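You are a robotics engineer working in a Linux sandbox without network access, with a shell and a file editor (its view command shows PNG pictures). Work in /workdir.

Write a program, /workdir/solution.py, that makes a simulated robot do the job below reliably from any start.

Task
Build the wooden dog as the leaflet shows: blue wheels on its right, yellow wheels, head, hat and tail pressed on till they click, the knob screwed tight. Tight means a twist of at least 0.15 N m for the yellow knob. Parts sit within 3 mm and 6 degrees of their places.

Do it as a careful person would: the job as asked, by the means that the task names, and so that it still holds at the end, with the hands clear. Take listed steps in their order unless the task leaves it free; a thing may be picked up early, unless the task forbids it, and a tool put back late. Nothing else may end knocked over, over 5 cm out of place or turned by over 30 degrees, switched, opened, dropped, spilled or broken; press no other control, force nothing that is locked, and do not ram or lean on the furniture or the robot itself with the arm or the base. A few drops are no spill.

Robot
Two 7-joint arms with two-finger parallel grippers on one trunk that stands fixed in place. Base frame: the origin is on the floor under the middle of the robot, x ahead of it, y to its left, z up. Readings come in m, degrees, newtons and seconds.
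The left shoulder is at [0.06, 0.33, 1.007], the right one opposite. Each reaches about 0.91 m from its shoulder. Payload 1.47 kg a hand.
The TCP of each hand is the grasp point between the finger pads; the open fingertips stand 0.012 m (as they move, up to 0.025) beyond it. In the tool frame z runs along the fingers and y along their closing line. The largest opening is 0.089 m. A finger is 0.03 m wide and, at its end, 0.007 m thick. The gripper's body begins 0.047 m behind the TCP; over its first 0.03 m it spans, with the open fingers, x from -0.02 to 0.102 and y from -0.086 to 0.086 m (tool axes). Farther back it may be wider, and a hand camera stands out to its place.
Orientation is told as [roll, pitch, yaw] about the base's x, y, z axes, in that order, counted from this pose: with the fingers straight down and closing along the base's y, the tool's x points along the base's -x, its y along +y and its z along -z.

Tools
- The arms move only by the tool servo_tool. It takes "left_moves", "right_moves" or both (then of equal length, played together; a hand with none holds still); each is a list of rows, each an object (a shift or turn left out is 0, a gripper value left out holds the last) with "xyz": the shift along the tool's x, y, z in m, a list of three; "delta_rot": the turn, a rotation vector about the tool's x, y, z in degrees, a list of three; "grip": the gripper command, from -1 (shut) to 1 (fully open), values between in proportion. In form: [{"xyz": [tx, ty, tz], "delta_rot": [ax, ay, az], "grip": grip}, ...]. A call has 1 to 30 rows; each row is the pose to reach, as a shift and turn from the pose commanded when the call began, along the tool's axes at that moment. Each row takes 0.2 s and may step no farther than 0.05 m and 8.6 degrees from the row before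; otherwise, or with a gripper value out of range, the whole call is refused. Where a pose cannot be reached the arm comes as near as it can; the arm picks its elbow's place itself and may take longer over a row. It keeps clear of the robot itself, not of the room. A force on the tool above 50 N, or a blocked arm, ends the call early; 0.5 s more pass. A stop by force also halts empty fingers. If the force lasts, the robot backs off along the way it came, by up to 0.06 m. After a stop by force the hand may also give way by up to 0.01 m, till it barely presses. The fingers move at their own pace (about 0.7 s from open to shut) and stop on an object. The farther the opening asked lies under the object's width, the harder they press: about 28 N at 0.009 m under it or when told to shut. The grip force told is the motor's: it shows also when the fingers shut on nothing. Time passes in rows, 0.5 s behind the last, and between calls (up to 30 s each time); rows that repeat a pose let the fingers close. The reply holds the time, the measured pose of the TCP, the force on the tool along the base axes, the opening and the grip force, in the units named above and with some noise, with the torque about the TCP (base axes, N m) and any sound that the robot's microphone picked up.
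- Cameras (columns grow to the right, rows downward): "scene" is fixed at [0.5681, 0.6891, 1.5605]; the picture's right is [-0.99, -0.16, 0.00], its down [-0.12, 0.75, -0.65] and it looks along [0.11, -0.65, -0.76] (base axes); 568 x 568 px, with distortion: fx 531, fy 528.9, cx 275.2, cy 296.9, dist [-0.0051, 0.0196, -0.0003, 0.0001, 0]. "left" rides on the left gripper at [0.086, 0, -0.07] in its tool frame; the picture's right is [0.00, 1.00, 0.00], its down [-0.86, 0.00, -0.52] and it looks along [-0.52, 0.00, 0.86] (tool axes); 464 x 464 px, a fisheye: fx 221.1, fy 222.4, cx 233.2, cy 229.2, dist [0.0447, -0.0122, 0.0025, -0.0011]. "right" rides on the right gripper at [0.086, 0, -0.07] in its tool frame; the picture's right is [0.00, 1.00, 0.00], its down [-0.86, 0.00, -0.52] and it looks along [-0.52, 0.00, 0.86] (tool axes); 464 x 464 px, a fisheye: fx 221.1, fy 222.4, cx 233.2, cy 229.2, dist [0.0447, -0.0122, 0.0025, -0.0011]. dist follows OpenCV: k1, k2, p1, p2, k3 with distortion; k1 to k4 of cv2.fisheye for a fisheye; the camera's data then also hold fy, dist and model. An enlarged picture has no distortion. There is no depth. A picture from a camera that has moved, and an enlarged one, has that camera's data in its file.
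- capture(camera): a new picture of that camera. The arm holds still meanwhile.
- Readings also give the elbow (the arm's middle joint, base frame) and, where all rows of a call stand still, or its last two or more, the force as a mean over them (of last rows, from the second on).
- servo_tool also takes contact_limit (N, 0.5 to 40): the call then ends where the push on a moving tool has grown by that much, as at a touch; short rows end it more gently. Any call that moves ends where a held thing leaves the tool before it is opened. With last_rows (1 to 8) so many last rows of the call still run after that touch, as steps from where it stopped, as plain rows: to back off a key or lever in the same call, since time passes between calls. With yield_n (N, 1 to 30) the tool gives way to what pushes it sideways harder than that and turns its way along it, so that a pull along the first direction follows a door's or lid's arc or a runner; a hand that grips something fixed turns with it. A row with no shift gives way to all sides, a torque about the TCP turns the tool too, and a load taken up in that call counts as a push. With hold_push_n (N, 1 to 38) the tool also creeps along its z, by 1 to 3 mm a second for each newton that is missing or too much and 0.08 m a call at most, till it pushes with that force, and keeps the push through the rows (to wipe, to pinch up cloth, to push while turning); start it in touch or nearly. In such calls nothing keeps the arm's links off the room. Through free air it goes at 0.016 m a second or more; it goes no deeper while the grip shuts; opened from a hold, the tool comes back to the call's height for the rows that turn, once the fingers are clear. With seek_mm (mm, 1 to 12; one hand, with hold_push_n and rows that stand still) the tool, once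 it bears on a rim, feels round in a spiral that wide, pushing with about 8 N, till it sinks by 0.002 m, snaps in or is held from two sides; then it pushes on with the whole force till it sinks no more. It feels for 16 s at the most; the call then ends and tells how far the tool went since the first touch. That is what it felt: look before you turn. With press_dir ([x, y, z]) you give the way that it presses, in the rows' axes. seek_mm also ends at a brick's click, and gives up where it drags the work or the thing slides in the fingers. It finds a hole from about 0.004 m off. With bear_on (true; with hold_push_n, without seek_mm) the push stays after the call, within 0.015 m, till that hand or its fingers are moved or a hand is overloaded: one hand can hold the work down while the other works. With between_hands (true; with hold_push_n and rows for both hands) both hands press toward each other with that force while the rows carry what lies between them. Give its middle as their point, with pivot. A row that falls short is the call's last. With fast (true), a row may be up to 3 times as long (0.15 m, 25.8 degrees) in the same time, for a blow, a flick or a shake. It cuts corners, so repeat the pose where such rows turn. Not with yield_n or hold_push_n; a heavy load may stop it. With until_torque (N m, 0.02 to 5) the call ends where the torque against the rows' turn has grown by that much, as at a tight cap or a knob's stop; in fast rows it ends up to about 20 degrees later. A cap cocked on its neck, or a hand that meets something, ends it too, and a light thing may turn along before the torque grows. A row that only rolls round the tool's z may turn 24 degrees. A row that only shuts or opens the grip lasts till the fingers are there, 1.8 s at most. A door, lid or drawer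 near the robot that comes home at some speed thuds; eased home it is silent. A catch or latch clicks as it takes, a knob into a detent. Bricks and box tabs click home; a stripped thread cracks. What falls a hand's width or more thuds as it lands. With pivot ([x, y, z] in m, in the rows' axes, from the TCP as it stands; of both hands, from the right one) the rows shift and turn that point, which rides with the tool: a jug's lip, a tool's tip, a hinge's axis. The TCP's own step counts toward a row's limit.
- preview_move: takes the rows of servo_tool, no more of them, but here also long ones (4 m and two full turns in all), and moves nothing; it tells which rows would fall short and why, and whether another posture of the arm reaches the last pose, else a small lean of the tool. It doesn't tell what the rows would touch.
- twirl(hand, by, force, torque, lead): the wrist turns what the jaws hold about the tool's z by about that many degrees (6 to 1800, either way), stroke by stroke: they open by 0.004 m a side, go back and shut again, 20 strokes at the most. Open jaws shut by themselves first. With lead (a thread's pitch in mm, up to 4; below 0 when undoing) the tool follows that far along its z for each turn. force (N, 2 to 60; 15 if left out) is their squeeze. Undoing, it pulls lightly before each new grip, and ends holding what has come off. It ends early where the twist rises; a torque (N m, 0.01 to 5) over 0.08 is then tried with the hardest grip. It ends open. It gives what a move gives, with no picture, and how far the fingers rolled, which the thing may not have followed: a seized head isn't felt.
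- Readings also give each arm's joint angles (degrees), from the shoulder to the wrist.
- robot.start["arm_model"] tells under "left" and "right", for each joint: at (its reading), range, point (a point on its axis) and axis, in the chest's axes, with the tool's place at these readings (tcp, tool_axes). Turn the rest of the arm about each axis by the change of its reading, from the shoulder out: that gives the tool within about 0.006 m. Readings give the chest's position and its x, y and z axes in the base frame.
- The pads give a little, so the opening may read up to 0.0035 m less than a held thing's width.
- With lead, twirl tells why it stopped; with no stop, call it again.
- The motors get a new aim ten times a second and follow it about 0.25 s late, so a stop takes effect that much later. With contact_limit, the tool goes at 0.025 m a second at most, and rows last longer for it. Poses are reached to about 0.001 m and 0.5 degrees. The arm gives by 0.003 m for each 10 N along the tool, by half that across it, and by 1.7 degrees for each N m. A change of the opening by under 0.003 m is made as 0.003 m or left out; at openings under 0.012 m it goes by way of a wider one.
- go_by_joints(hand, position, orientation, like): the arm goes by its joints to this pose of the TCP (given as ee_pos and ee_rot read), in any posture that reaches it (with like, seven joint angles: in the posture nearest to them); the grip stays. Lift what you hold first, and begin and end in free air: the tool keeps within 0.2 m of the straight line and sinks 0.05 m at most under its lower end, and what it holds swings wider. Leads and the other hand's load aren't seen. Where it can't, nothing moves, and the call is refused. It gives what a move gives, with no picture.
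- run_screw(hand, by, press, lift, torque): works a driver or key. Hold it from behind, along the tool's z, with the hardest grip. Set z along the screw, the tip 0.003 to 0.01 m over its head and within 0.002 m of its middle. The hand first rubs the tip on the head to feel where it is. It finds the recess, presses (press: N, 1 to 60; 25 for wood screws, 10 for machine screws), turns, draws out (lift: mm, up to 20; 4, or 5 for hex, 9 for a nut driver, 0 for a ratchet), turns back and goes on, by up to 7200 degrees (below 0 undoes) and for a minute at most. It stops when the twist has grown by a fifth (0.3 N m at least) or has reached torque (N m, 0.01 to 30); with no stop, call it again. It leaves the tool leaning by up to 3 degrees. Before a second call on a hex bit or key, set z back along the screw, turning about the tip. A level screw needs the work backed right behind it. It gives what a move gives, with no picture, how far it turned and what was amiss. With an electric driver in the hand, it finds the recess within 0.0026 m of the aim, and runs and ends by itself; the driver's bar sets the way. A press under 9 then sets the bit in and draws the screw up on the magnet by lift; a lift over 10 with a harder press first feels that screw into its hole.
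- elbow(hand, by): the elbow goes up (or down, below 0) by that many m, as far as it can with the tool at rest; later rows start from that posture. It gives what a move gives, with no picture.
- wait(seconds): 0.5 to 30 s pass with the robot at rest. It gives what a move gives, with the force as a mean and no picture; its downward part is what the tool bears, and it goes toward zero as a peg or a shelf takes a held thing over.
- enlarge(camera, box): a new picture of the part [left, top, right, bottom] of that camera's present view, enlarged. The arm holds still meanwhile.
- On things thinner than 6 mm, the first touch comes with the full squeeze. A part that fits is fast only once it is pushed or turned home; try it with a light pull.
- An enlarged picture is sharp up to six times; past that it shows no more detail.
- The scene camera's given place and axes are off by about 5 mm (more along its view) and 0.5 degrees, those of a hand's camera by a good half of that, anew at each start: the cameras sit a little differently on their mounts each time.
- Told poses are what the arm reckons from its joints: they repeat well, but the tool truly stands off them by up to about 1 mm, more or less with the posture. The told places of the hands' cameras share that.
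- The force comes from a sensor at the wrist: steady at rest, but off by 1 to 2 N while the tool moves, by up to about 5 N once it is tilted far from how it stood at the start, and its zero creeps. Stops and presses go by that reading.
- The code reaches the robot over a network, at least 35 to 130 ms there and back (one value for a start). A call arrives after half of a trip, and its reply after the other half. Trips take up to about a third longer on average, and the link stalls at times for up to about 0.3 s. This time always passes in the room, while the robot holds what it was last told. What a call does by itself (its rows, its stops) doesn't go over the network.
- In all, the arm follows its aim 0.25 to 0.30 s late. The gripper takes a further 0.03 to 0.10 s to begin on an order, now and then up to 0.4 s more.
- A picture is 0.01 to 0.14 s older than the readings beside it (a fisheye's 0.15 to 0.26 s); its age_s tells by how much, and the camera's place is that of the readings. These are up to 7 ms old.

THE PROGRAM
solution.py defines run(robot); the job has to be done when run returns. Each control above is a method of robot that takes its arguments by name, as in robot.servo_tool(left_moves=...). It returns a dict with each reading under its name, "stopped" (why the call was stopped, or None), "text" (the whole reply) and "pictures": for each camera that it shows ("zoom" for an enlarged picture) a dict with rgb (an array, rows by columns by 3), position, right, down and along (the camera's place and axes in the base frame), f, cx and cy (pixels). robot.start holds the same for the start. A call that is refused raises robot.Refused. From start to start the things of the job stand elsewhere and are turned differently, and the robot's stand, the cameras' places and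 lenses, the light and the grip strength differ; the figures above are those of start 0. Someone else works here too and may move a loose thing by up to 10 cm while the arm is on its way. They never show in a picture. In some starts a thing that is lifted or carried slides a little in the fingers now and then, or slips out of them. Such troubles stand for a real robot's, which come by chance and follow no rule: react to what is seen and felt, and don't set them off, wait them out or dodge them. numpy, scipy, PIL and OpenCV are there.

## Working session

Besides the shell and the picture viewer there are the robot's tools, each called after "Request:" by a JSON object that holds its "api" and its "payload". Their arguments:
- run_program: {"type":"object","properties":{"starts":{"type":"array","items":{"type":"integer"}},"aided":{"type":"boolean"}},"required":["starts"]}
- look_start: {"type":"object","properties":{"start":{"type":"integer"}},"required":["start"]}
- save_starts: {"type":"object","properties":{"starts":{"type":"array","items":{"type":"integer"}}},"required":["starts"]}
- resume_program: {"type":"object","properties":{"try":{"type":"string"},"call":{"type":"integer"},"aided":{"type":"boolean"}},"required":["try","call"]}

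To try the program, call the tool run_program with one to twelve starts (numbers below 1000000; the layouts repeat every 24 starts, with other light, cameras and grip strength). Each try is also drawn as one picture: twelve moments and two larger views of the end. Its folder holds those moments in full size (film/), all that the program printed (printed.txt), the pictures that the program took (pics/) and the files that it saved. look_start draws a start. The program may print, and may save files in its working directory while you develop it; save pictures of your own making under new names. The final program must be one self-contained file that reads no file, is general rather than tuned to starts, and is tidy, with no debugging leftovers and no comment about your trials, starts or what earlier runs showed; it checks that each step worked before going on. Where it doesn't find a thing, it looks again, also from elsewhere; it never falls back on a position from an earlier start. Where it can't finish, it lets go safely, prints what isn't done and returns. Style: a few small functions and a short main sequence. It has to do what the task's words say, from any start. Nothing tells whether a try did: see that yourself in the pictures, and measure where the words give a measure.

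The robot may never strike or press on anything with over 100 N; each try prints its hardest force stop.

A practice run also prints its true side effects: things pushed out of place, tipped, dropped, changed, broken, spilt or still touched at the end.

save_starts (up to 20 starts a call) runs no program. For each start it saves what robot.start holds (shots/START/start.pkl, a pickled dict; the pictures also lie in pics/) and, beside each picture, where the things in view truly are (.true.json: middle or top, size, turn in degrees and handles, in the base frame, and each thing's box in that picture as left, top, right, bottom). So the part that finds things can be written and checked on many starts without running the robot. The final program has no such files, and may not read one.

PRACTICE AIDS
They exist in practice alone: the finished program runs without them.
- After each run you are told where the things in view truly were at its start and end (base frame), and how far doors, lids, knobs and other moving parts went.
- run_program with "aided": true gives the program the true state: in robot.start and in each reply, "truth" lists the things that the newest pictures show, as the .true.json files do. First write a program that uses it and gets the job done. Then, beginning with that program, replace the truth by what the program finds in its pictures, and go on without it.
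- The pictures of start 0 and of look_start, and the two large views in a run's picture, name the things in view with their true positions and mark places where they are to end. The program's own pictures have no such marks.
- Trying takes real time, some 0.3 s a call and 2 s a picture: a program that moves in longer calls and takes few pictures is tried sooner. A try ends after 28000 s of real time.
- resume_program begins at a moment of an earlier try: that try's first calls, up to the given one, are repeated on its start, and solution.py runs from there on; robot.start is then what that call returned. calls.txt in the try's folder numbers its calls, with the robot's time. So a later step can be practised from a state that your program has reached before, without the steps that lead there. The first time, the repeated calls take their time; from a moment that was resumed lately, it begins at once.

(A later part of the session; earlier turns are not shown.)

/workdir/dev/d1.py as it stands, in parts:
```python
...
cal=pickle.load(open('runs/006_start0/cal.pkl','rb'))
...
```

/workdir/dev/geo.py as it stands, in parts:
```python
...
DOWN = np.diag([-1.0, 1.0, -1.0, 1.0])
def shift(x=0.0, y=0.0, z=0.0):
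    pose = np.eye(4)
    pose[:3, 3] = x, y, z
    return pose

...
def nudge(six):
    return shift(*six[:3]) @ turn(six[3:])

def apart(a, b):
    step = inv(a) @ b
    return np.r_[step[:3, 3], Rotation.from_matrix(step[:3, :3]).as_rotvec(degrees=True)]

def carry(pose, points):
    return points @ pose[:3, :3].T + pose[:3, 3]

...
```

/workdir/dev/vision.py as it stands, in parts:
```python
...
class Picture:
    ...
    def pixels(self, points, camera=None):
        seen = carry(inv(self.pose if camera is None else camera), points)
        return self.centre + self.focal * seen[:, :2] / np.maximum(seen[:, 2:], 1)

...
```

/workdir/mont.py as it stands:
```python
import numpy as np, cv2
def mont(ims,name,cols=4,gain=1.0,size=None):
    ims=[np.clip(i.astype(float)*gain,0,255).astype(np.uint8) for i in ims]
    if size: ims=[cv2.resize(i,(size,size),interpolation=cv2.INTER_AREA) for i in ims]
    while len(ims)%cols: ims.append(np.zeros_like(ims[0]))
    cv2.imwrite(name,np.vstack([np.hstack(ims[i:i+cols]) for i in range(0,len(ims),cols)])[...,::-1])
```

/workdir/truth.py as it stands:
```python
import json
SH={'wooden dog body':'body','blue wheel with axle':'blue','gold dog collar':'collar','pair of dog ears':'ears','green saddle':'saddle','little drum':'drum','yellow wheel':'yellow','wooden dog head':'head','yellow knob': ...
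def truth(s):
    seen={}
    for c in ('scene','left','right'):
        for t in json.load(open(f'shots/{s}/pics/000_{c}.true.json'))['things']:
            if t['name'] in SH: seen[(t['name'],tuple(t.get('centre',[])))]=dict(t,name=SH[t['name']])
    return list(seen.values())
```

View /workdir/pics/a.png

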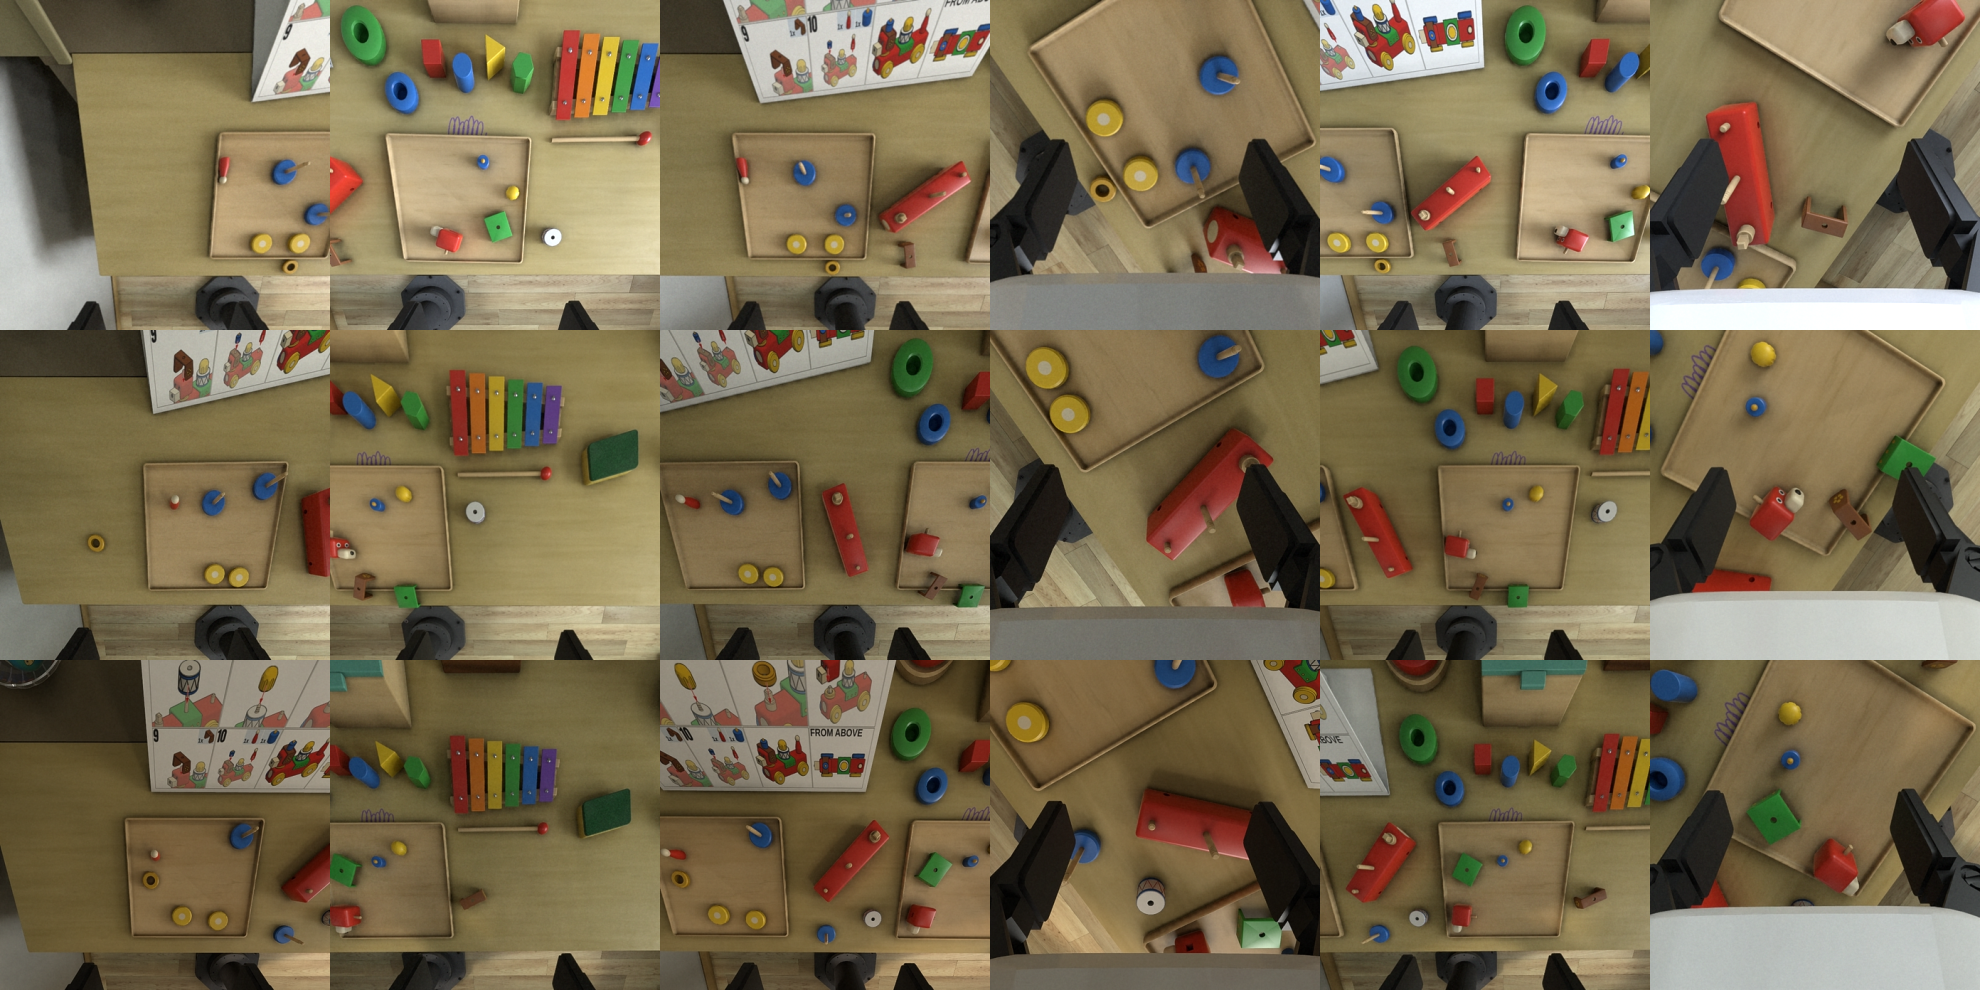

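```bash
cd /workdir && cat dev/t1.py dev/t2.py dev/d1.py; python -c "
import pickle
from mont import *
v=pickle.load(open('runs/006_start0/cal.pkl','rb'))
print(type(v),len(v))
for d in v: print({k:(x if k not in('pic','tool') else '') for k,x in d.items()} if isinstance(d,dict) else [type(x) for x in d])
" | head -50
```

```text
import pickle
def run(robot):
    st=robot.start
    C={h:Chain(st['arm_model'][h],st['chest position']) for h in ('left','right')}
    now=lambda h: pose_of(st[h+'_ee_pos'],st[h+'_ee_rot'])
    def jump(h,T):
        nonlocal st
        q,c=C[h].solve([T])
        t=st['clock']
        try: st=robot.go_by_joints(hand=h,position=list(T[:3,3]),orientation=list(rpy_of(T)),like=list(np.degrees(q[0])))
        except robot.Refused as e: print('refused',e); return
        D=inv(T)@now(h)
        print(h,np.degrees(q[0]).round(),c.round(2),st[h+'_joint angles'],(D[:3,3]*1000).round(1),Rotation.from_matrix(D[:3,:3]).as_rotvec(degrees=True).round(2),round(st['clock']-t,1),st['stopped'])
    out=[]
    def snap(h,box,tag):
        nonlocal st
        z=robot.enlarge(camera=h,box=box)
        out.append(dict(tag=tag,cam=h,pic=z['pictures']['zoom'],st={k:v for k,v in st.items() if k!='pictures'},keys=list(z)))
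    for h,s in (('left',1),('right',-1)):
        ctr=np.array([0.68,0.06*s,0.73])
        for yaw,tilt,d in ((180,0,.2),(120,0,.2),(60,0,.2),(240,0,.2),(300,0,.2),(180,25,.2),(180,25,0.1),(130,25,.15),(220,25,.15),(90,-20,.15)):
            T=shift(*ctr)@turn(Z,180+(yaw-180)*s)@turn(Y,tilt)@DOWN@shift(-0.04,0,-d)
            jump(h,T)
            st=robot.wait(seconds=0.5)
            print('   after wait',((inv(T)@now(h))[:3,3]*1000).round(1),st[h+'_wrist_force'])
            snap(h,[112,40,352,280],'cal')
        jump(h,pose_of([0.55,0.3*s,0.9],[0,0,180]))
        for g in (1,0.5,0,-0.5,-1):
            st=robot.servo_tool(**{h+'_moves':[dict(grip=g)]*3})
            print(g,st[h+'_opening'],st[h+'_grasp_force'],st['clock'],st[h+'_ee_pos'])
            snap(h,[102,190,362,450],'fingers')
        st=robot.servo_tool(**{h+'_moves':[dict(grip=1)]*3})
        jump(h,pose_of([0.45,0.45*s,1.0],[0,0,180+30*s]))
    pickle.dump(out,open('cal.pkl','wb'))
import pickle
def run(robot):
    L,R=Arm(robot,'left'),Arm(robot,'right'); out=[]
    log=open('log.txt','w')
    def say(tag,a):
        print(tag,a.pose[:3,3].round(1),a['ee_rot'],'F',a['wrist_force'],a['wrist_torque'],a['opening'],a['grasp_force'],a['joint angles'].round(),a.reading['clock'],a.reading['stopped'],file=log,flush=True)
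    def snap(a,box,tag):
        z=robot.enlarge(camera=a.side,box=box)['pictures']['zoom']; out.append(dict(tag=tag,cam=a.side,pic=z,L=L.pose,R=R.pose)); pickle.dump(out,open('v.pkl','wb'))
    def aim(p,d,up,dist):
        d=np.array(d,float)/norm(d); r=np.cross(d,up); r/=norm(r); C=np.eye(4); C[:3,:3]=np.array([r,np.cross(d,r),d]).T; C[:3,3]=p-d*dist
        K=shift(86,0,-70); K[:3,:3]=np.array([[0,1,0],[-.8563,0,-.5164],[-.5164,0,.8563]]).T
        P=np.array([C@turn(Z,a)@inv(K) for a in range(0,360,30)]); c=L.postures(P)[1]+P[:,2,2]; return P[c.argmin()]
    # gripper shape
    for yaw in (90,180):
        R.jump(shift(520,-150,880)@turn(Z,yaw+180*(yaw==90))@DOWN); say('R',R)
        if yaw==90: L.jump(aim(np.array([520,-150,940]),[0,-1,-.1],Z,330)); say('L',L)
        robot.wait(seconds=.5)
        for g in ((89,45,0) if yaw==90 else (0,)):
            R.grip(g); snap(L,[160,130,306,276],'grip')
    snap(L,[100,30,366,296],'grip')
    L.jump(shift(450,350,1000)@turn(Z,180)@DOWN)
    B=shift(698.72,-6.38,705)@turn(Z,174.55)
    G=shift(-8,0,82)@turn(Z,-90)@turn(Y,-35)@DOWN
    R.grip(30)
    R.jump(shift(z=80)@B@G); say('above',R)
    R.move(B@G,rest=1); say('down',R)
    R.move(B@G,rest=1); say('down2',R)
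    R.grip(0); say('shut',R)
    snap(R,[60,110,404,400],'held0')
    R.move(shift(z=60)@B@G,speed=10,rest=3); say('up',R)
    snap(R,[60,110,404,400],'held1')
    for a in (30,60,90):
        B2=shift(620,-50,850)@turn(Z,174.55+a)@turn(X,a)@shift(0,0,-30)
        R.move(B2@G,rest=3); say('roll',R)
    snap(R,[60,110,404,400],'held2')
    L.jump(aim(B2[:3,3],[0.2,-.5,-1],X,220)); robot.wait(seconds=.5); snap(L,[130,100,336,306],'side')
    L.jump(shift(450,350,1000)@turn(Z,180)@DOWN)
    R.move(shift(z=60)@B@G,rest=3); say('back',R)
    snap(R,[60,110,404,400],'held3')
    R.move(shift(z=-3)@B@G,speed=10,contact_limit=4); say('set',R)
    R.grip(30); R.move(shift(z=80)@B@G)
exec(open('/workdir/dev/dims.py').read())
from truth import *
T=[t for t in truth(0) if t['name'] in ('body','blue','yellow')]
objs=[[t['name'],truepose(t),np.array([3,3,3,.02,.02,3 if t['name']=='body' else .01])] for t in T]
cal=pickle.load(open('runs/006_start0/cal.pkl','rb'))
obs=[]
for i,v in enumerate(cal):
    if v['tag']=='cal' and i%15 not in (4,9):
        p=Picture(v['pic']); q=[p.pixels(o[1][None,:3,3])[0] for o in objs]
        obs.append((p,v['cam'],[k for k,a in enumerate(q) if 20<a[0]<444 and 20<a[1]<400]))
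dims={n:dict(d) for n,(g,d) in M.items()}; mounts=dict(left=np.zeros(6),right=np.zeros(6))
t=time.time(); bundle(obs,objs,dims,mounts,reaches=(12,6,4,3,3)); print(time.time()-t)
for o,t in zip(objs,T): print(o[0],o[1][:3,3],t['centre'])
pickle.dump((objs,dims,mounts),open('dev/d1.pkl','wb'))
mont([draw(obs[j][0],[(M[o[0]][0](**dims[o[0]]),o[1]) for o in objs]) for j in (0,7)],'pics/a.png',cols=2)
<class 'list'> 30
{'tag': 'cal', 'cam': 'left', 'pic': '', 'st': {'stopped': None, 'text': 'clock: 5.1\nleft_ee_pos: [0.6404, 0.06, 0.9297]\nleft_ee_rot: [0.0, 0.0, 179.9]\nleft_wrist_force: [-0.1, 0.0, -0.1]\nleft_mean force: [0.0, 0.03, -0.02]\nleft_wrist_torque: [0.0, -0.02, 0.0]\nleft_opening: 0.0888\nleft_grasp_force: 0.0\nleft_joint angles: [25.1, 36.0, -0.3, 72.7, 0.2, 71.3, 24.7]\nleft_elbow: [0.255, 0.2389, 1.213]\nright_ee_pos: [0.413, -0.2098, 1.0727]\nright_ee_rot: [0.0, 0.0, -0.1]\nright_wrist_force: [0.0, 0.0, -0.1]\nright_mean force: [-0.03, 0.0, -0.14]\nright_wrist_torque: [0.0, -0.01, 0.01]\nright_opening: 0.0888\nright_grasp_force: 0.0\nright_joint angles: [80.4, -33.5, -45.9, 118.9, -23.4, 86.1, -138.6]\nright_elbow: [0.0752, -0.466, 1.2721]\nchest position: [0.0, -0.0, 1.007]\nchest axes: [[1.0, 0.0, 0.0], [0.0, 1.0, 0.0], [0.0, 0.0, 1.0]]', 'clock': 5.1, 'left_ee_pos': [0.6404, 0.06, 0.9297], 'left_ee_rot': [0.0, 0.0, 179.9], 'left_wrist_force': [-0.1, 0.0, -0.1], 'left_mean force': [0.0, 0.03, -0.02], 'left_wrist_torque': [0.0, -0.02, 0.0], 'left_opening': 0.0888, 'left_grasp_force': 0.0, 'left_joint angles': [25.1, 36.0, -0.3, 72.7, 0.2, 71.3, 24.7], 'left_elbow': [0.255, 0.2389, 1.213], 'right_ee_pos': [0.413, -0.2098, 1.0727], 'right_ee_rot': [0.0, 0.0, -0.1], 'right_wrist_force': [0.0, 0.0, -0.1], 'right_mean force': [-0.03, 0.0, -0.14], 'right_wrist_torque':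 [0.0, -0.01, 0.01], 'right_opening': 0.0888, 'right_grasp_force': 0.0, 'right_joint angles': [80.4, -33.5, -45.9, 118.9, -23.4, 86.1, -138.6], 'right_elbow': [0.0752, -0.466, 1.2721], 'chest position': [0.0, -0.0, 1.007], 'chest axes': [[1.0, 0.0, 0.0], [0.0, 1.0, 0.0], [0.0, 0.0, 1.0]]}, 'keys': ['stopped', 'text', '1.32 times; it has an f, cx and cy of its own', 'pictures']}
{'tag': 'cal', 'cam': 'left', 'pic': '', 'st': {'stopped': None, 'text': 'clock: 8.5\nleft_ee_pos: [0.6603, 0.0949, 0.93]\nleft_ee_rot: [0.1, 0.0, 120.0]\nleft_wrist_force: [0.0, 0.1, -0.1]\nleft_mean force: [0.0, 0.01, -0.1]\nleft_wrist_torque: [0.0, 0.0, -0.01]\nleft_opening: 0.0888\nleft_grasp_force: 0.1\nleft_joint angles: [20.5, 37.2, 1.4, 70.7, -0.8, 72.1, -38.2]\nleft_elbow: [0.2648, 0.252, 1.2089]\nright_ee_pos: [0.413, -0.2098, 1.0727]\nright_ee_rot: [0.0, 0.0, -0.1]\nright_wrist_force: [0.0, 0.1, -0.1]\nright_mean force: [-0.08, 0.06, -0.12]\nright_wrist_torque: [-0.01, -0.01, 0.0]\nright_opening: 0.0888\nright_grasp_force: 0.1\nright_joint angles: [80.4, -33.5, -45.9, 118.9, -23.4, 86.1, -138.6]\nright_elbow: [0.0752, -0.466, 1.2721]\nchest position: [0.0, -0.0, 1.007]\nchest axes: [[1.0, 0.0, 0.0], [0.0, 1.0, 0.0], [0.0, 0.0, 1.0]]', 'clock': 8.5, 'left_ee_pos': [0.6603, 0.0949, 0.93], 'left_ee_rot': [0.1, 0.0, 120.0], 'left_wrist_force': [0.0, 0.1, -0.1], 'left_mean force': [0.0, 0.01, -0.1], 'left_wrist_torque': [0.0, 0.0, -0.01], 'left_opening': 0.0888, 'left_grasp_force': 0.1, 'left_joint angles': [20.5, 37.2, 1.4, 70.7, -0.8, 72.1, -38.2], 'left_elbow': [0.2648, 0.252, 1.2089], 'right_ee_pos': [0.413, -0.2098, 1.0727], 'right_ee_rot': [0.0, 0.0, -0.1], 'right_wrist_force': [0.0, 0.1, -0.1], 'right_mean force': [-0.08, 0.06, -0.12], 'right_wrist_torque': [-0.01, -0.01, 0.0], 'right_opening':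 0.0888, 'right_grasp_force': 0.1, 'right_joint angles': [80.4, -33.5, -45.9, 118.9, -23.4, 86.1, -138.6], 'right_elbow': [0.0752, -0.466, 1.2721], 'chest position': [0.0, -0.0, 1.007], 'chest axes': [[1.0, 0.0, 0.0], [0.0, 1.0, 0.0], [0.0, 0.0, 1.0]]}, 'keys': ['stopped', 'text', '1.32 times; it has an f, cx and cy of its own', 'pictures']}
{'tag': 'cal', 'cam': 'left', 'pic': '', 'st': {'stopped': None, 'text': 'clock: 11.7\nleft_ee_pos: [0.6995, 0.0947, 0.93]\nleft_ee_rot: [0.0, 0.1, 60.1]\nleft_wrist_force: [0.0, 0.1, 0.0]\nleft_mean force: [0.05, 0.06, 0.02]\nleft_wrist_torque: [0.0, 0.0, 0.0]\nleft_opening: 0.0888\nleft_grasp_force: 0.1\nleft_joint angles: [19.2, 48.7, 2.1, 51.5, -1.6, 79.9, -99.1]\nleft_elbow: [0.3, 0.245, 1.1609]\nright_ee_pos: [0.413, -0.2099, 1.0727]\nright_ee_rot: [0.0, 0.0, -0.1]\nright_wrist_force: [-0.2, 0.1, -0.1]\nright_mean force: [-0.13, 0.11, -0.09]\nright_wrist_torque: [-0.01, -0.03, 0.0]\nright_opening: 0.0888\nright_grasp_force: 0.1\nright_joint angles: [80.4, -33.5, -45.9, 118.9, -23.4, 86.1, -138.6]\nright_elbow: [0.0752, -0.466, 1.2721]\nchest position: [0.0, -0.0, 1.007]\nchest axes: [[1.0, 0.0, 0.0], [0.0, 1.0, 0.0], [0.0, 0.0, 1.0]]', 'clock': 11.7, 'left_ee_pos': [0.6995, 0.0947, 0.93], 'left_ee_rot': [0.0, 0.1, 60.1], 'left_wrist_force': [0.0, 0.1, 0.0], 'left_mean force': [0.05, 0.06, 0.02], 'left_wrist_torque': [0.0, 0.0, 0.0], 'left_opening': 0.0888, 'left_grasp_force': 0.1, 'left_joint angles': [19.2, 48.7, 2.1, 51.5, -1.6, 79.9, -99.1], 'left_elbow': [0.3, 0.245, 1.1609], 'right_ee_pos': [0.413, -0.2099, 1.0727], 'right_ee_rot': [0.0, 0.0, -0.1], 'right_wrist_force': [-0.2, 0.1, -0.1], 'right_mean force': [-0.13, 0.11, -0.09], 'right_wrist_torque': [-0.01, -0.03, 0.0], 'right_opening': 0.0888, 'right_grasp_force': 0.1,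 'right_joint angles': [80.4, -33.5, -45.9, 118.9, -23.4, 86.1, -138.6], 'right_elbow': [0.0752, -0.466, 1.2721], 'chest position': [0.0, -0.0, 1.007], 'chest axes': [[1.0, 0.0, 0.0], [0.0, 1.0, 0.0], [0.0, 0.0, 1.0]]}, 'keys': ['stopped', 'text', '1.32 times; it has an f, cx and cy of its own', 'pictures']}
{'tag': 'cal', 'cam': 'left', 'pic': '', 'st': {'stopped': None, 'text': 'clock: 17.3\nleft_ee_pos: [0.6597, 0.0257, 0.9305]\nleft_ee_rot: [0.0, 0.0, -120.0]\nleft_wrist_force: [0.0, 0.1, -0.1]\nleft_mean force: [-0.04, 0.01, 0.03]\nleft_wrist_torque: [-0.01, -0.01, 0.0]\nleft_opening: 0.0888\nleft_grasp_force: 0.1\nleft_joint angles: [28.5, 45.4, -2.9, 57.1, 2.1, 77.5, 86.0]\nleft_elbow: [0.277, 0.215, 1.175]\nright_ee_pos: [0.413, -0.2098, 1.0727]\nright_ee_rot: [0.0, 0.0, -0.1]\nright_wrist_force: [-0.1, -0.1, 0.0]\nright_mean force: [-0.14, -0.12, -0.06]\nright_wrist_torque: [0.03, -0.02, 0.0]\nright_opening: 0.0888\nright_grasp_force: 0.0\nright_joint angles: [80.4, -33.5, -45.9, 118.9, -23.4, 86.1, -138.6]\nright_elbow: [0.0752, -0.466, 1.2721]\nchest position: [0.0, -0.0, 1.007]\nchest axes: [[1.0, 0.0, 0.0], [0.0, 1.0, 0.0], [0.0, 0.0, 1.0]]', 'clock': 17.3, 'left_ee_pos': [0.6597, 0.0257, 0.9305], 'left_ee_rot': [0.0, 0.0, -120.0], 'left_wrist_force': [0.0, 0.1, -0.1], 'left_mean force': [-0.04, 0.01, 0.03], 'left_wrist_torque': [-0.01, -0.01, 0.0], 'left_opening': 0.0888, 'left_grasp_force': 0.1, 'left_joint angles': [28.5, 45.4, -2.9, 57.1, 2.1, 77.5, 86.0], 'left_elbow': [0.277, 0.215, 1.175], 'right_ee_pos': [0.413, -0.2098, 1.0727], 'right_ee_rot': [0.0, 0.0, -0.1], 'right_wrist_force': [-0.1, -0.1, 0.0], 'right_mean force': [-0.14, -0.12, -0.06], 'right_wrist_torque': [0.03, -0.02, 0.0], 'right_opening': 0.0888, 'right_grasp_force': 0.0, 'right_joint angles':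 [80.4, -33.5, -45.9, 118.9, -23.4, 86.1, -138.6], 'right_elbow': [0.0752, -0.466, 1.2721], 'chest position': [0.0, -0.0, 1.007], 'chest axes': [[1.0, 0.0, 0.0], [0.0, 1.0, 0.0], [0.0, 0.0, 1.0]]}, 'keys': ['stopped', 'text', '1.32 times; it has an f, cx and cy of its own', 'pictures']}
{'tag': 'cal', 'cam': 'left', 'pic': '', 'st': {'stopped': None, 'text': 'clock: 18.6\nleft_ee_pos: [0.6597, 0.0257, 0.9305]\nleft_ee_rot: [0.0, 0.0, -120.0]\nleft_wrist_force: [-0.1, 0.0, 0.0]\nleft_mean force: [-0.03, 0.01, 0.02]\nleft_wrist_torque: [0.01, -0.01, 0.0]\nleft_opening: 0.0888\nleft_grasp_force: 0.1\nleft_joint angles: [28.5, 45.4, -2.9, 57.1, 2.1, 77.5, 86.0]\nleft_elbow: [0.277, 0.215, 1.175]\nright_ee_pos: [0.413, -0.2098, 1.0727]\nright_ee_rot: [0.0, 0.0, -0.1]\nright_wrist_force: [-0.2, -0.2, 0.0]\nright_mean force: [-0.14, -0.16, -0.01]\nright_wrist_torque: [0.04, -0.03, 0.0]\nright_opening: 0.0888\nright_grasp_force: 0.1\nright_joint angles: [80.4, -33.5, -45.9, 118.9, -23.4, 86.1, -138.6]\nright_elbow: [0.0752, -0.466, 1.2721]\nchest position: [0.0, -0.0, 1.007]\nchest axes: [[1.0, 0.0, 0.0], [0.0, 1.0, 0.0], [0.0, 0.0, 1.0]]', 'clock': 18.6, 'left_ee_pos': [0.6597, 0.0257, 0.9305], 'left_ee_rot': [0.0, 0.0, -120.0], 'left_wrist_force': [-0.1, 0.0, 0.0], 'left_mean force': [-0.03, 0.01, 0.02], 'left_wrist_torque': [0.01, -0.01, 0.0], 'left_opening': 0.0888, 'left_grasp_force': 0.1, 'left_joint angles': [28.5, 45.4, -2.9, 57.1, 2.1, 77.5, 86.0], 'left_elbow': [0.277, 0.215, 1.175], 'right_ee_pos': [0.413, -0.2098, 1.0727], 'right_ee_rot': [0.0, 0.0, -0.1], 'right_wrist_force': [-0.2, -0.2, 0.0], 'right_mean force': [-0.14, -0.16, -0.01], 'right_wrist_torque': [0.04, -0.03, 0.0], 'right_opening': 0.0888, 'right_grasp_force': 0.1, 'right_joint angles': [80.4, -33.5, -45.9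, 118.9, -23.4, 86.1, -138.6], 'right_elbow': [0.0752, -0.466, 1.2721], 'chest position': [0.0, -0.0, 1.007], 'chest axes': [[1.0, 0.0, 0.0], [0.0, 1.0, 0.0], [0.0, 0.0, 1.0]]}, 'keys': ['stopped', 'text', '1.32 times; it has an f, cx and cy of its own', 'pictures']}
{'tag': 'cal', 'cam': 'left', 'pic': '', 'st': {'stopped': None, 'text': 'clock: 21.8\nleft_ee_pos: [0.5594, 0.0598, 0.8943]\nleft_ee_rot: [0.0, 24.8, 180.0]\nleft_wrist_force: [1.0, -0.4, -0.8]\nleft_mean force: [0.88, -0.45, -0.79]\nleft_wrist_torque: [0.06, 0.1, 0.0]\nleft_opening: 0.0888\nleft_grasp_force: 0.0\nleft_joint angles: [-19.5, 20.1, 53.4, 119.6, -51.8, 36.4, 68.9]\nleft_elbow: [0.197, 0.334, 1.2711]\nright_ee_pos: [0.413, -0.2098, 1.0727]\nright_ee_rot: [0.0, 0.0, -0.1]\nright_wrist_force: [0.0, -0.2, 0.0]\nright_mean force: [-0.05, -0.24, 0.03]\nright_wrist_torque: [0.04, -0.01, 0.0]\nright_opening: 0.0888\nright_grasp_force: 0.1\nright_joint angles: [80.4, -33.5, -45.9, 118.9, -23.4, 86.1, -138.6]\nright_elbow: [0.0752, -0.466, 1.2721]\nchest position: [0.0, -0.0, 1.007]\nchest axes: [[1.0, 0.0, 0.0], [0.0, 1.0, 0.0], [0.0, 0.0, 1.0]]', 'clock': 21.8, 'left_ee_pos': [0.5594, 0.0598, 0.8943], 'left_ee_rot': [0.0, 24.8, 180.0], 'left_wrist_force': [1.0, -0.4, -0.8], 'left_mean force': [0.88, -0.45, -0.79], 'left_wrist_torque': [0.06, 0.1, 0.0], 'left_opening': 0.0888, 'left_grasp_force': 0.0, 'left_joint angles': [-19.5, 20.1, 53.4, 119.6, -51.8, 36.4, 68.9], 'left_elbow': [0.197, 0.334, 1.2711], 'right_ee_pos': [0.413, -0.2098, 1.0727], 'right_ee_rot': [0.0, 0.0, -0.1], 'right_wrist_force': [0.0, -0.2, 0.0], 'right_mean force': [-0.05, -0.24, 0.03], 'right_wrist_torque': [0.04, -0.01, 0.0], 'right_opening': 0.0888, 'right_grasp_force': 0.1, 'right_joint angles': [80.4, -33.5, -45.9, 118.9, -23.4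, 86.1, -138.6], 'right_elbow': [0.0752, -0.466, 1.2721], 'chest position': [0.0, -0.0, 1.007], 'chest axes': [[1.0, 0.0, 0.0], [0.0, 1.0, 0.0], [0.0, 0.0, 1.0]]}, 'keys': ['stopped', 'text', '1.32 times; it has an f, cx and cy of its own', 'pictures']}
< truncated lines 98-114 >
...es: [55.3, 27.3, -41.5, 115.0, 58.9, 35.1, -76.8]\nright_elbow: [0.185, -0.2112, 1.2489]\nchest position: [0.0, -0.0, 1.007]\nchest axes: [[1.0, 0.0, 0.0], [0.0, 1.0, 0.0], [0.0, 0.0, 1.0]]', 'clock': 78.1, 'left_ee_pos': [0.4501, 0.4498, 1.0], 'left_ee_rot': [-0.1, -0.1, -149.9], 'left_wrist_force': [-0.2, 0.1, -0.2], 'left_mean force': [-0.16, 0.09, -0.14], 'left_wrist_torque': [0.0, -0.03, 0.0], 'left_opening': 0.0888, 'left_grasp_force': 0.1, 'left_joint angles': [-17.0, -12.8, 0.0, 124.9, 0.0, 68.0, 13.1], 'left_elbow': [0.047, 0.3259, 1.3041], 'right_ee_pos': [0.6161, -0.1365, 0.8488], 'right_ee_rot': [0.2, 24.8, -129.9], 'right_wrist_force': [-0.3, -0.2, 0.0], 'right_mean force': [-0.24, -0.16, 0.07], 'right_wrist_torque': [0.03, -0.05, 0.0], 'right_opening': 0.0888, 'right_grasp_force': 0.2, 'right_joint angles': [55.3, 27.3, -41.5, 115.0, 58.9, 35.1, -76.8], 'right_elbow': [0.185, -0.2112, 1.2489], 'chest position': [0.0, -0.0, 1.007], 'chest axes': [[1.0, 0.0, 0.0], [0.0, 1.0, 0.0], [0.0, 0.0, 1.0]]}, 'keys': ['stopped', 'text', '1.32 times; it has an f, cx and cy of its own', 'pictures']}
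{'tag': 'cal', 'cam': 'right', 'pic': '', 'st': {'stopped': None, 'text': 'clock: 83.5\nleft_ee_pos: [0.4501, 0.4498, 1.0]\nleft_ee_rot: [-0.1, -0.1, -149.9]\nleft_wrist_force: [-0.1, 0.1, 0.1]\nleft_mean force: [-0.19, 0.13, -0.07]\nleft_wrist_torque: [-0.02, -0.01, 0.0]\nleft_opening: 0.0888\nleft_grasp_force: 0.0\nleft_joint angles: [-17.0, -12.8, 0.0, 124.9, 0.0, 68.0, 13.1]\nleft_elbow: [0.047, 0.3259, 1.3041]\nright_ee_pos: [0.6037, 0.004, 0.8494]\nright_ee_rot: [0.0, 24.9, 140.2]\nright_wrist_force: [0.0, -0.3, 0.0]\nright_mean force: [0.03, -0.3, -0.05]\nright_wrist_torque: [0.05, 0.0, 0.02]\nright_opening: 0.0888\nright_grasp_force: 0.1\nright_joint angles: [46.5, 36.7, -10.1, 89.5, -23.7, 51.5, 92.9]\nright_elbow: [0.216, -0.1791, 1.211]\nchest position: [0.0, -0.0, 1.007]\nchest axes: [[1.0, 0.0, 0.0], [0.0, 1.0, 0.0], [0.0, 0.0, 1.0]]', 'clock': 83.5, 'left_ee_pos': [0.4501, 0.4498, 1.0], 'left_ee_rot': [-0.1, -0.1, -149.9], 'left_wrist_force': [-0.1, 0.1, 0.1], 'left_mean force': [-0.19, 0.13, -0.07], 'left_wrist_torque': [-0.02, -0.01, 0.0], 'left_opening': 0.0888, 'left_grasp_force': 0.0, 'left_joint angles': [-17.0, -12.8, 0.0, 124.9, 0.0, 68.0, 13.1], 'left_elbow': [0.047, 0.3259, 1.3041], 'right_ee_pos': [0.6037, 0.004, 0.8494], 'right_ee_rot': [0.0, 24.9, 140.2], 'right_wrist_force': [0.0, -0.3, 0.0], 'right_mean force': [0.03, -0.3, -0.05], 'right_wrist_torque': [0.05, 0.0, 0.02], 'right_opening': 0.0888, 'right_grasp_force': 0.1, 'right_joint angles': [46.5, 36.7, -10.1, 89.5, -23.7, 51.5, 92.9], 'right_elbow': [0.216, -0.1791, 1.211], 'chest position': [0.0, -0.0, 1.007], 'chest axes': [[1.0, 0.0, 0.0], [0.0, 1.0, 0.0], [0.0, 0.0, 1.0]]}, 'keys': ['stopped', 'text', '1.32 times; it has an f, cx and cy of its own', 'pictures']}
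{'tag': 'cal', 'cam': 'right', 'pic': '', 'st': {'stopped': None, 'text': 'clock: 84.8\nleft_ee_pos: [0.4501, 0.4498, 1.0]\nleft_ee_rot: [-0.1, -0.1, -149.9]\nleft_wrist_force: [-0.2, 0.0, -0.1]\nleft_mean force: [-0.18, 0.12, -0.04]\nleft_wrist_torque: [-0.01, -0.02, 0.0]\nleft_opening: 0.0888\nleft_grasp_force: 0.0\nleft_joint angles: [-17.0, -12.8, 0.0, 124.9, 0.0, 68.0, 13.1]\nleft_elbow: [0.047, 0.3259, 1.3041]\nright_ee_pos: [0.6037, 0.004, 0.8494]\nright_ee_rot: [0.0, 24.9, 140.2]\nright_wrist_force: [0.1, -0.2, -0.1]\nright_mean force: [0.07, -0.28, -0.06]\nright_wrist_torque: [0.04, 0.01, 0.01]\nright_opening: 0.0888\nright_grasp_force: 0.0\nright_joint angles: [46.5, 36.7, -10.1, 89.5, -23.7, 51.5, 92.9]\nright_elbow: [0.216, -0.1791, 1.211]\nchest position: [0.0, -0.0, 1.007]\nchest axes: [[1.0, 0.0, 0.0], [0.0, 1.0, 0.0], [0.0, 0.0, 1.0]]', 'clock': 84.8, 'left_ee_pos': [0.4501, 0.4498, 1.0], 'left_ee_rot': [-0.1, -0.1, -149.9], 'left_wrist_force': [-0.2, 0.0, -0.1], 'left_mean force': [-0.18, 0.12, -0.04], 'left_wrist_torque': [-0.01, -0.02, 0.0], 'left_opening': 0.0888, 'left_grasp_force': 0.0, 'left_joint angles': [-17.0, -12.8, 0.0, 124.9, 0.0, 68.0, 13.1], 'left_elbow': [0.047, 0.3259, 1.3041], 'right_ee_pos': [0.6037, 0.004, 0.8494], 'right_ee_rot': [0.0, 24.9, 140.2], 'right_wrist_force': [0.1, -0.2, -0.1], 'right_mean force': [0.07, -0.28, -0.06], 'right_wrist_torque': [0.04, 0.01, 0.01], 'right_opening': 0.0888, 'right_grasp_force': 0.0, 'right_joint angles': [46.5, 36.7, -10.1, 89.5, -23.7, 51.5, 92.9], 'right_elbow': [0.216, -0.1791, 1.211], 'chest position': [0.0, -0.0, 1.007], 'chest axes': [[1.0, 0.0, 0.0], [0.0, 1.0, 0.0], [0.0, 0.0, 1.0]]}, 'keys': ['stopped', 'text', '1.32 times; it has an f, cx and cy of its own', 'pictures']}
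{'tag': 'fingers', 'cam': 'right', 'pic': '', 'st': {'stopped': None, 'text': "clock: 88.7\nleft_ee_pos: [0.4501, 0.4497, 1.0]\nleft_ee_rot: [-0.1, -0.1, -149.9]\nleft_wrist_force: [-0.2, 0.1, -0.2]\nleft_mean force: [-0.14, 0.11, -0.25]\nleft_wrist_torque: [-0.01, -0.03, 0.0]\nleft_opening: 0.0888\nleft_grasp_force: 0.0\nleft_joint angles: [-17.0, -12.8, 0.0, 124.9, 0.0, 68.0, 13.1]\nleft_elbow: [0.047, 0.3259, 1.3041]\nright_ee_pos: [0.5499, -0.2999, 0.8995]\nright_ee_rot: [0.2, 0.1, -180.0]\nright_wrist_force: [0.1, -0.1, 0.2]\nright_mean force: [0.13, -0.14, 0.13]\nright_wrist_torque: [0.01, 0.02, 0.0]\nright_opening: 0.0888\nright_grasp_force: 0.0\nright_joint angles: [7.9, 8.2, -4.4, 118.6, 0.5, 53.1, 3.2]\nright_elbow: [0.1529, -0.3209, 1.2899]\nright joints allow a turn about the tool's z of: [170.0, -180.0]\nchest position: [0.0, -0.0, 1.007]\nchest axes: [[1.0, 0.0, 0.0], [0.0, 1.0, 0.0], [0.0, 0.0, 1.0]]", 'clock': 88.7, 'left_ee_pos': [0.4501, 0.4497, 1.0], 'left_ee_rot': [-0.1, -0.1, -149.9], 'left_wrist_force': [-0.2, 0.1, -0.2], 'left_mean force': [-0.14, 0.11, -0.25], 'left_wrist_torque': [-0.01, -0.03, 0.0], 'left_opening': 0.0888, 'left_grasp_force': 0.0, 'left_joint angles': [-17.0, -12.8, 0.0, 124.9, 0.0, 68.0, 13.1], 'left_elbow': [0.047, 0.3259, 1.3041], 'right_ee_pos': [0.5499, -0.2999, 0.8995], 'right_ee_rot': [0.2, 0.1, -180.0], 'right_wrist_force': [0.1, -0.1, 0.2], 'right_mean force': [0.13, -0.14, 0.13], 'right_wrist_torque': [0.01, 0.02, 0.0], 'right_opening': 0.0888, 'right_grasp_force': 0.0, 'right_joint angles': [7.9, 8.2, -4.4, 118.6, 0.5, 53.1, 3.2], 'right_elbow': [0.1529, -0.3209, 1.2899], "right joints allow a turn about the tool's z of": [170.0, -180.0], 'chest position': [0.0, -0.0, 1.007], 'chest axes': [[1.0, 0.0, 0.0], [0.0, 1.0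, 0.0], [0.0, 0.0, 1.0]]}, 'keys': ['stopped', 'text', '1.02 times; it has an f, cx and cy of its own', 'pictures']}
{'tag': 'fingers', 'cam': 'right', 'pic': '', 'st': {'stopped': None, 'text': "clock: 90.2\nleft_ee_pos: [0.4501, 0.4498, 1.0]\nleft_ee_rot: [-0.1, -0.1, -149.9]\nleft_wrist_force: [-0.1, 0.1, -0.2]\nleft_mean force: [-0.13, 0.09, -0.29]\nleft_wrist_torque: [-0.01, -0.02, 0.0]\nleft_opening: 0.0888\nleft_grasp_force: 0.1\nleft_joint angles: [-17.0, -12.8, 0.0, 124.9, 0.0, 68.0, 13.1]\nleft_elbow: [0.047, 0.3259, 1.3041]\nright_ee_pos: [0.5499, -0.2999, 0.8995]\nright_ee_rot: [0.2, 0.1, -180.0]\nright_wrist_force: [0.2, -0.1, 0.2]\nright_mean force: [0.13, -0.17, 0.14]\nright_wrist_torque: [0.01, 0.04, 0.0]\nright_opening: 0.0667\nright_grasp_force: 0.0\nright_joint angles: [7.9, 8.2, -4.4, 118.6, 0.5, 53.1, 3.2]\nright_elbow: [0.1529, -0.3209, 1.2899]\nright joints allow a turn about the tool's z of: [170.0, -180.0]\nchest position: [0.0, -0.0, 1.007]\nchest axes: [[1.0, 0.0, 0.0], [0.0, 1.0, 0.0], [0.0, 0.0, 1.0]]", 'clock': 90.2, 'left_ee_pos': [0.4501, 0.4498, 1.0], 'left_ee_rot': [-0.1, -0.1, -149.9], 'left_wrist_force': [-0.1, 0.1, -0.2], 'left_mean force': [-0.13, 0.09, -0.29], 'left_wrist_torque': [-0.01, -0.02, 0.0], 'left_opening': 0.0888, 'left_grasp_force': 0.1, 'left_joint angles': [-17.0, -12.8, 0.0, 124.9, 0.0, 68.0, 13.1], 'left_elbow': [0.047, 0.3259, 1.3041], 'right_ee_pos': [0.5499, -0.2999, 0.8995], 'right_ee_rot': [0.2, 0.1, -180.0], 'right_wrist_force': [0.2, -0.1, 0.2], 'right_mean force': [0.13, -0.17, 0.14], 'right_wrist_torque': [0.01, 0.04, 0.0], 'right_opening': 0.0667, 'right_grasp_force': 0.0, 'right_joint angles': [7.9, 8.2, -4.4, 118.6, 0.5, 53.1, 3.2], 'right_elbow': [0.1529, -0.3209, 1.2899], "right joints allow a turn about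 the tool's z of": [170.0, -180.0], 'chest position': [0.0, -0.0, 1.007], 'chest axes': [[1.0, 0.0, 0.0], [0.0, 1.0, 0.0], [0.0, 0.0, 1.0]]}, 'keys': ['stopped', 'text', '1.02 times; it has an f, cx and cy of its own', 'pictures']}
{'tag': 'fingers', 'cam': 'right', 'pic': '', 'st': {'stopped': None, 'text': "clock: 91.7\nleft_ee_pos: [0.4501, 0.4498, 1.0]\nleft_ee_rot: [-0.1, -0.1, -149.9]\nleft_wrist_force: [-0.2, 0.1, -0.4]\nleft_mean force: [-0.11, 0.09, -0.29]\nleft_wrist_torque: [0.0, -0.03, 0.0]\nleft_opening: 0.0888\nleft_grasp_force: 0.1\nleft_joint angles: [-17.0, -12.8, 0.0, 124.9, 0.0, 68.0, 13.1]\nleft_elbow: [0.047, 0.3259, 1.3041]\nright_ee_pos: [0.5499, -0.2999, 0.8995]\nright_ee_rot: [0.2, 0.1, -180.0]\nright_wrist_force: [0.1, -0.1, 0.1]\nright_mean force: [0.13, -0.14, 0.16]\nright_wrist_torque: [0.02, 0.01, 0.0]\nright_opening: 0.0449\nright_grasp_force: 0.1\nright_joint angles: [7.9, 8.2, -4.4, 118.6, 0.5, 53.1, 3.2]\nright_elbow: [0.1529, -0.3209, 1.2899]\nright joints allow a turn about the tool's z of: [170.0, -180.0]\nchest position: [0.0, -0.0, 1.007]\nchest axes: [[1.0, 0.0, 0.0], [0.0, 1.0, 0.0], [0.0, 0.0, 1.0]]", 'clock': 91.7, 'left_ee_pos': [0.4501, 0.4498, 1.0], 'left_ee_rot': [-0.1, -0.1, -149.9], 'left_wrist_force': [-0.2, 0.1, -0.4], 'left_mean force': [-0.11, 0.09, -0.29], 'left_wrist_torque': [0.0, -0.03, 0.0], 'left_opening': 0.0888, 'left_grasp_force': 0.1, 'left_joint angles': [-17.0, -12.8, 0.0, 124.9, 0.0, 68.0, 13.1], 'left_elbow': [0.047, 0.3259, 1.3041], 'right_ee_pos': [0.5499, -0.2999, 0.8995], 'right_ee_rot': [0.2, 0.1, -180.0], 'right_wrist_force': [0.1, -0.1, 0.1], 'right_mean force': [0.13, -0.14, 0.16], 'right_wrist_torque': [0.02, 0.01, 0.0], 'right_opening': 0.0449, 'right_grasp_force': 0.1, 'right_joint angles': [7.9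, 8.2, -4.4, 118.6, 0.5, 53.1, 3.2], 'right_elbow': [0.1529, -0.3209, 1.2899], "right joints allow a turn about the tool's z of": [170.0, -180.0], 'chest position': [0.0, -0.0, 1.007], 'chest axes': [[1.0, 0.0, 0.0], [0.0, 1.0, 0.0], [0.0, 0.0, 1.0]]}, 'keys': ['stopped', 'text', '1.02 times; it has an f, cx and cy of its own', 'pictures']}
{'tag': 'fingers', 'cam': 'right', 'pic': '', 'st': {'stopped': None, 'text': "clock: 93.6\nleft_ee_pos: [0.4501, 0.4498, 1.0]\nleft_ee_rot: [-0.1, -0.1, -149.9]\nleft_wrist_force: [-0.1, 0.1, -0.2]\nleft_mean force: [-0.09, 0.09, -0.29]\nleft_wrist_torque: [0.0, -0.01, -0.01]\nleft_opening: 0.0888\nleft_grasp_force: 0.1\nleft_joint angles: [-17.0, -12.8, 0.0, 124.9, 0.0, 68.0, 13.1]\nleft_elbow: [0.047, 0.3259, 1.3041]\nright_ee_pos: [0.5499, -0.2999, 0.8995]\nright_ee_rot: [0.2, 0.1, -180.0]\nright_wrist_force: [0.1, -0.2, 0.2]\nright_mean force: [0.14, -0.14, 0.15]\nright_wrist_torque: [0.03, 0.02, 0.0]\nright_opening: 0.0221\nright_grasp_force: 0.0\nright_joint angles: [7.9, 8.2, -4.4, 118.6, 0.5, 53.1, 3.2]\nright_elbow: [0.1529, -0.3209, 1.2899]\nright joints allow a turn about the tool's z of: [170.0, -180.0]\nchest position: [0.0, -0.0, 1.007]\nchest axes: [[1.0, 0.0, 0.0], [0.0, 1.0, 0.0], [0.0, 0.0, 1.0]]", 'clock': 93.6, 'left_ee_pos': [0.4501, 0.4498, 1.0], 'left_ee_rot': [-0.1, -0.1, -149.9], 'left_wrist_force': [-0.1, 0.1, -0.2], 'left_mean force': [-0.09, 0.09, -0.29], 'left_wrist_torque': [0.0, -0.01, -0.01], 'left_opening': 0.0888, 'left_grasp_force': 0.1, 'left_joint angles': [-17.0, -12.8, 0.0, 124.9, 0.0, 68.0, 13.1], 'left_elbow': [0.047, 0.3259, 1.3041], 'right_ee_pos': [0.5499, -0.2999, 0.8995], 'right_ee_rot': [0.2, 0.1, -180.0], 'right_wrist_force': [0.1, -0.2, 0.2], 'right_mean force': [0.14, -0.14, 0.15], 'right_wrist_torque':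 [0.03, 0.02, 0.0], 'right_opening': 0.0221, 'right_grasp_force': 0.0, 'right_joint angles': [7.9, 8.2, -4.4, 118.6, 0.5, 53.1, 3.2], 'right_elbow': [0.1529, -0.3209, 1.2899], "right joints allow a turn about the tool's z of": [170.0, -180.0], 'chest position': [0.0, -0.0, 1.007], 'chest axes': [[1.0, 0.0, 0.0], [0.0, 1.0, 0.0], [0.0, 0.0, 1.0]]}, 'keys': ['stopped', 'text', '1.02 times; it has an f, cx and cy of its own', 'pictures']}
{'tag': 'fingers', 'cam': 'right', 'pic': '', 'st': {'stopped': None, 'text': "clock: 95.3\nleft_ee_pos: [0.4501, 0.4498, 1.0]\nleft_ee_rot: [-0.1, -0.1, -149.9]\nleft_wrist_force: [-0.1, 0.0, -0.2]\nleft_mean force: [-0.09, 0.1, -0.29]\nleft_wrist_torque: [0.01, -0.02, 0.0]\nleft_opening: 0.0888\nleft_grasp_force: 0.0\nleft_joint angles: [-17.0, -12.8, 0.0, 124.9, 0.0, 68.0, 13.1]\nleft_elbow: [0.047, 0.3259, 1.3041]\nright_ee_pos: [0.5499, -0.2999, 0.8995]\nright_ee_rot: [0.2, 0.1, -180.0]\nright_wrist_force: [0.2, -0.1, 0.2]\nright_mean force: [0.13, -0.14, 0.2]\nright_wrist_torque: [0.02, 0.03, 0.0]\nright_opening: 0.0\nright_grasp_force: 22.6\nright_joint angles: [7.9, 8.2, -4.4, 118.6, 0.5, 53.1, 3.2]\nright_elbow: [0.1529, -0.3209, 1.2899]\nright joints allow a turn about the tool's z of: [170.0, -180.0]\nchest position: [0.0, -0.0, 1.007]\nchest axes: [[1.0, 0.0, 0.0], [0.0, 1.0, 0.0], [0.0, 0.0, 1.0]]", 'clock': 95.3, 'left_ee_pos': [0.4501, 0.4498, 1.0], 'left_ee_rot': [-0.1, -0.1, -149.9], 'left_wrist_force': [-0.1, 0.0, -0.2], 'left_mean force': [-0.09, 0.1, -0.29], 'left_wrist_torque': [0.01, -0.02, 0.0], 'left_opening': 0.0888, 'left_grasp_force': 0.0, 'left_joint angles': [-17.0, -12.8, 0.0, 124.9, 0.0, 68.0, 13.1], 'left_elbow': [0.047, 0.3259, 1.3041], 'right_ee_pos': [0.5499, -0.2999, 0.8995], 'right_ee_rot': [0.2, 0.1, -180.0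], 'right_wrist_force': [0.2, -0.1, 0.2], 'right_mean force': [0.13, -0.14, 0.2], 'right_wrist_torque': [0.02, 0.03, 0.0], 'right_opening': 0.0, 'right_grasp_force': 22.6, 'right_joint angles': [7.9, 8.2, -4.4, 118.6, 0.5, 53.1, 3.2], 'right_elbow': [0.1529, -0.3209, 1.2899], "right joints allow a turn about the tool's z of": [170.0, -180.0], 'chest position': [0.0, -0.0, 1.007], 'chest axes': [[1.0, 0.0, 0.0], [0.0, 1.0, 0.0], [0.0, 0.0, 1.0]]}, 'keys': ['stopped', 'text', '1.02 times; it has an f, cx and cy of its own', 'pictures']}
```

```bash
cd /workdir && cat > dev/d6.py <<'E'
exec(open('/workdir/dev/dims.py').read())
cal=pickle.load(open('runs/006_start0/cal.pkl','rb')); mounts=pickle.load(open('dev/d1.pkl','rb'))[2]
def tool(st,h):
    T=shift(*1000*np.array(st[h+'_ee_pos'])); T[:3,:3]=Rotation.from_euler('xyz',st[h+'_ee_rot'],degrees=True).as_matrix(); return T@DOWN
ims=[]
for v in cal:
    if v['tag']=='fingers' and v['st'][v['cam']+'_opening']>.08:
        p=Picture(v['pic'],nudge(mounts[v['cam']])); T=tool(v['st'],v['cam']); print(apart(T,p.told))
        k=2; im=cv2.resize((255*(p.rgb/255)**.5).astype(np.uint8),None,fx=k,fy=k,interpolation=cv2.INTER_CUBIC)
        for s in (1,-1):
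            P=np.array([(x,s*y,z) for x in (-15.5,15.5) for y in (44.4,50.4) for z in (12,0,-27)])
            for a in p.pixels(carry(T,P)): cv2.circle(im,tuple(((a+.5)*k*8-4).astype(int)),16,(255,0,255),-1,cv2.LINE_AA,3)
        ims.append(im[:600])
mont(ims,'pics/a.png',2)
E
python dev/d6.py
```

```text
[ 86.62   0.67 -69.35 -24.4  -24.46  87.58]
[ 86.33   0.05 -71.75 -24.43 -24.46  87.54]
```

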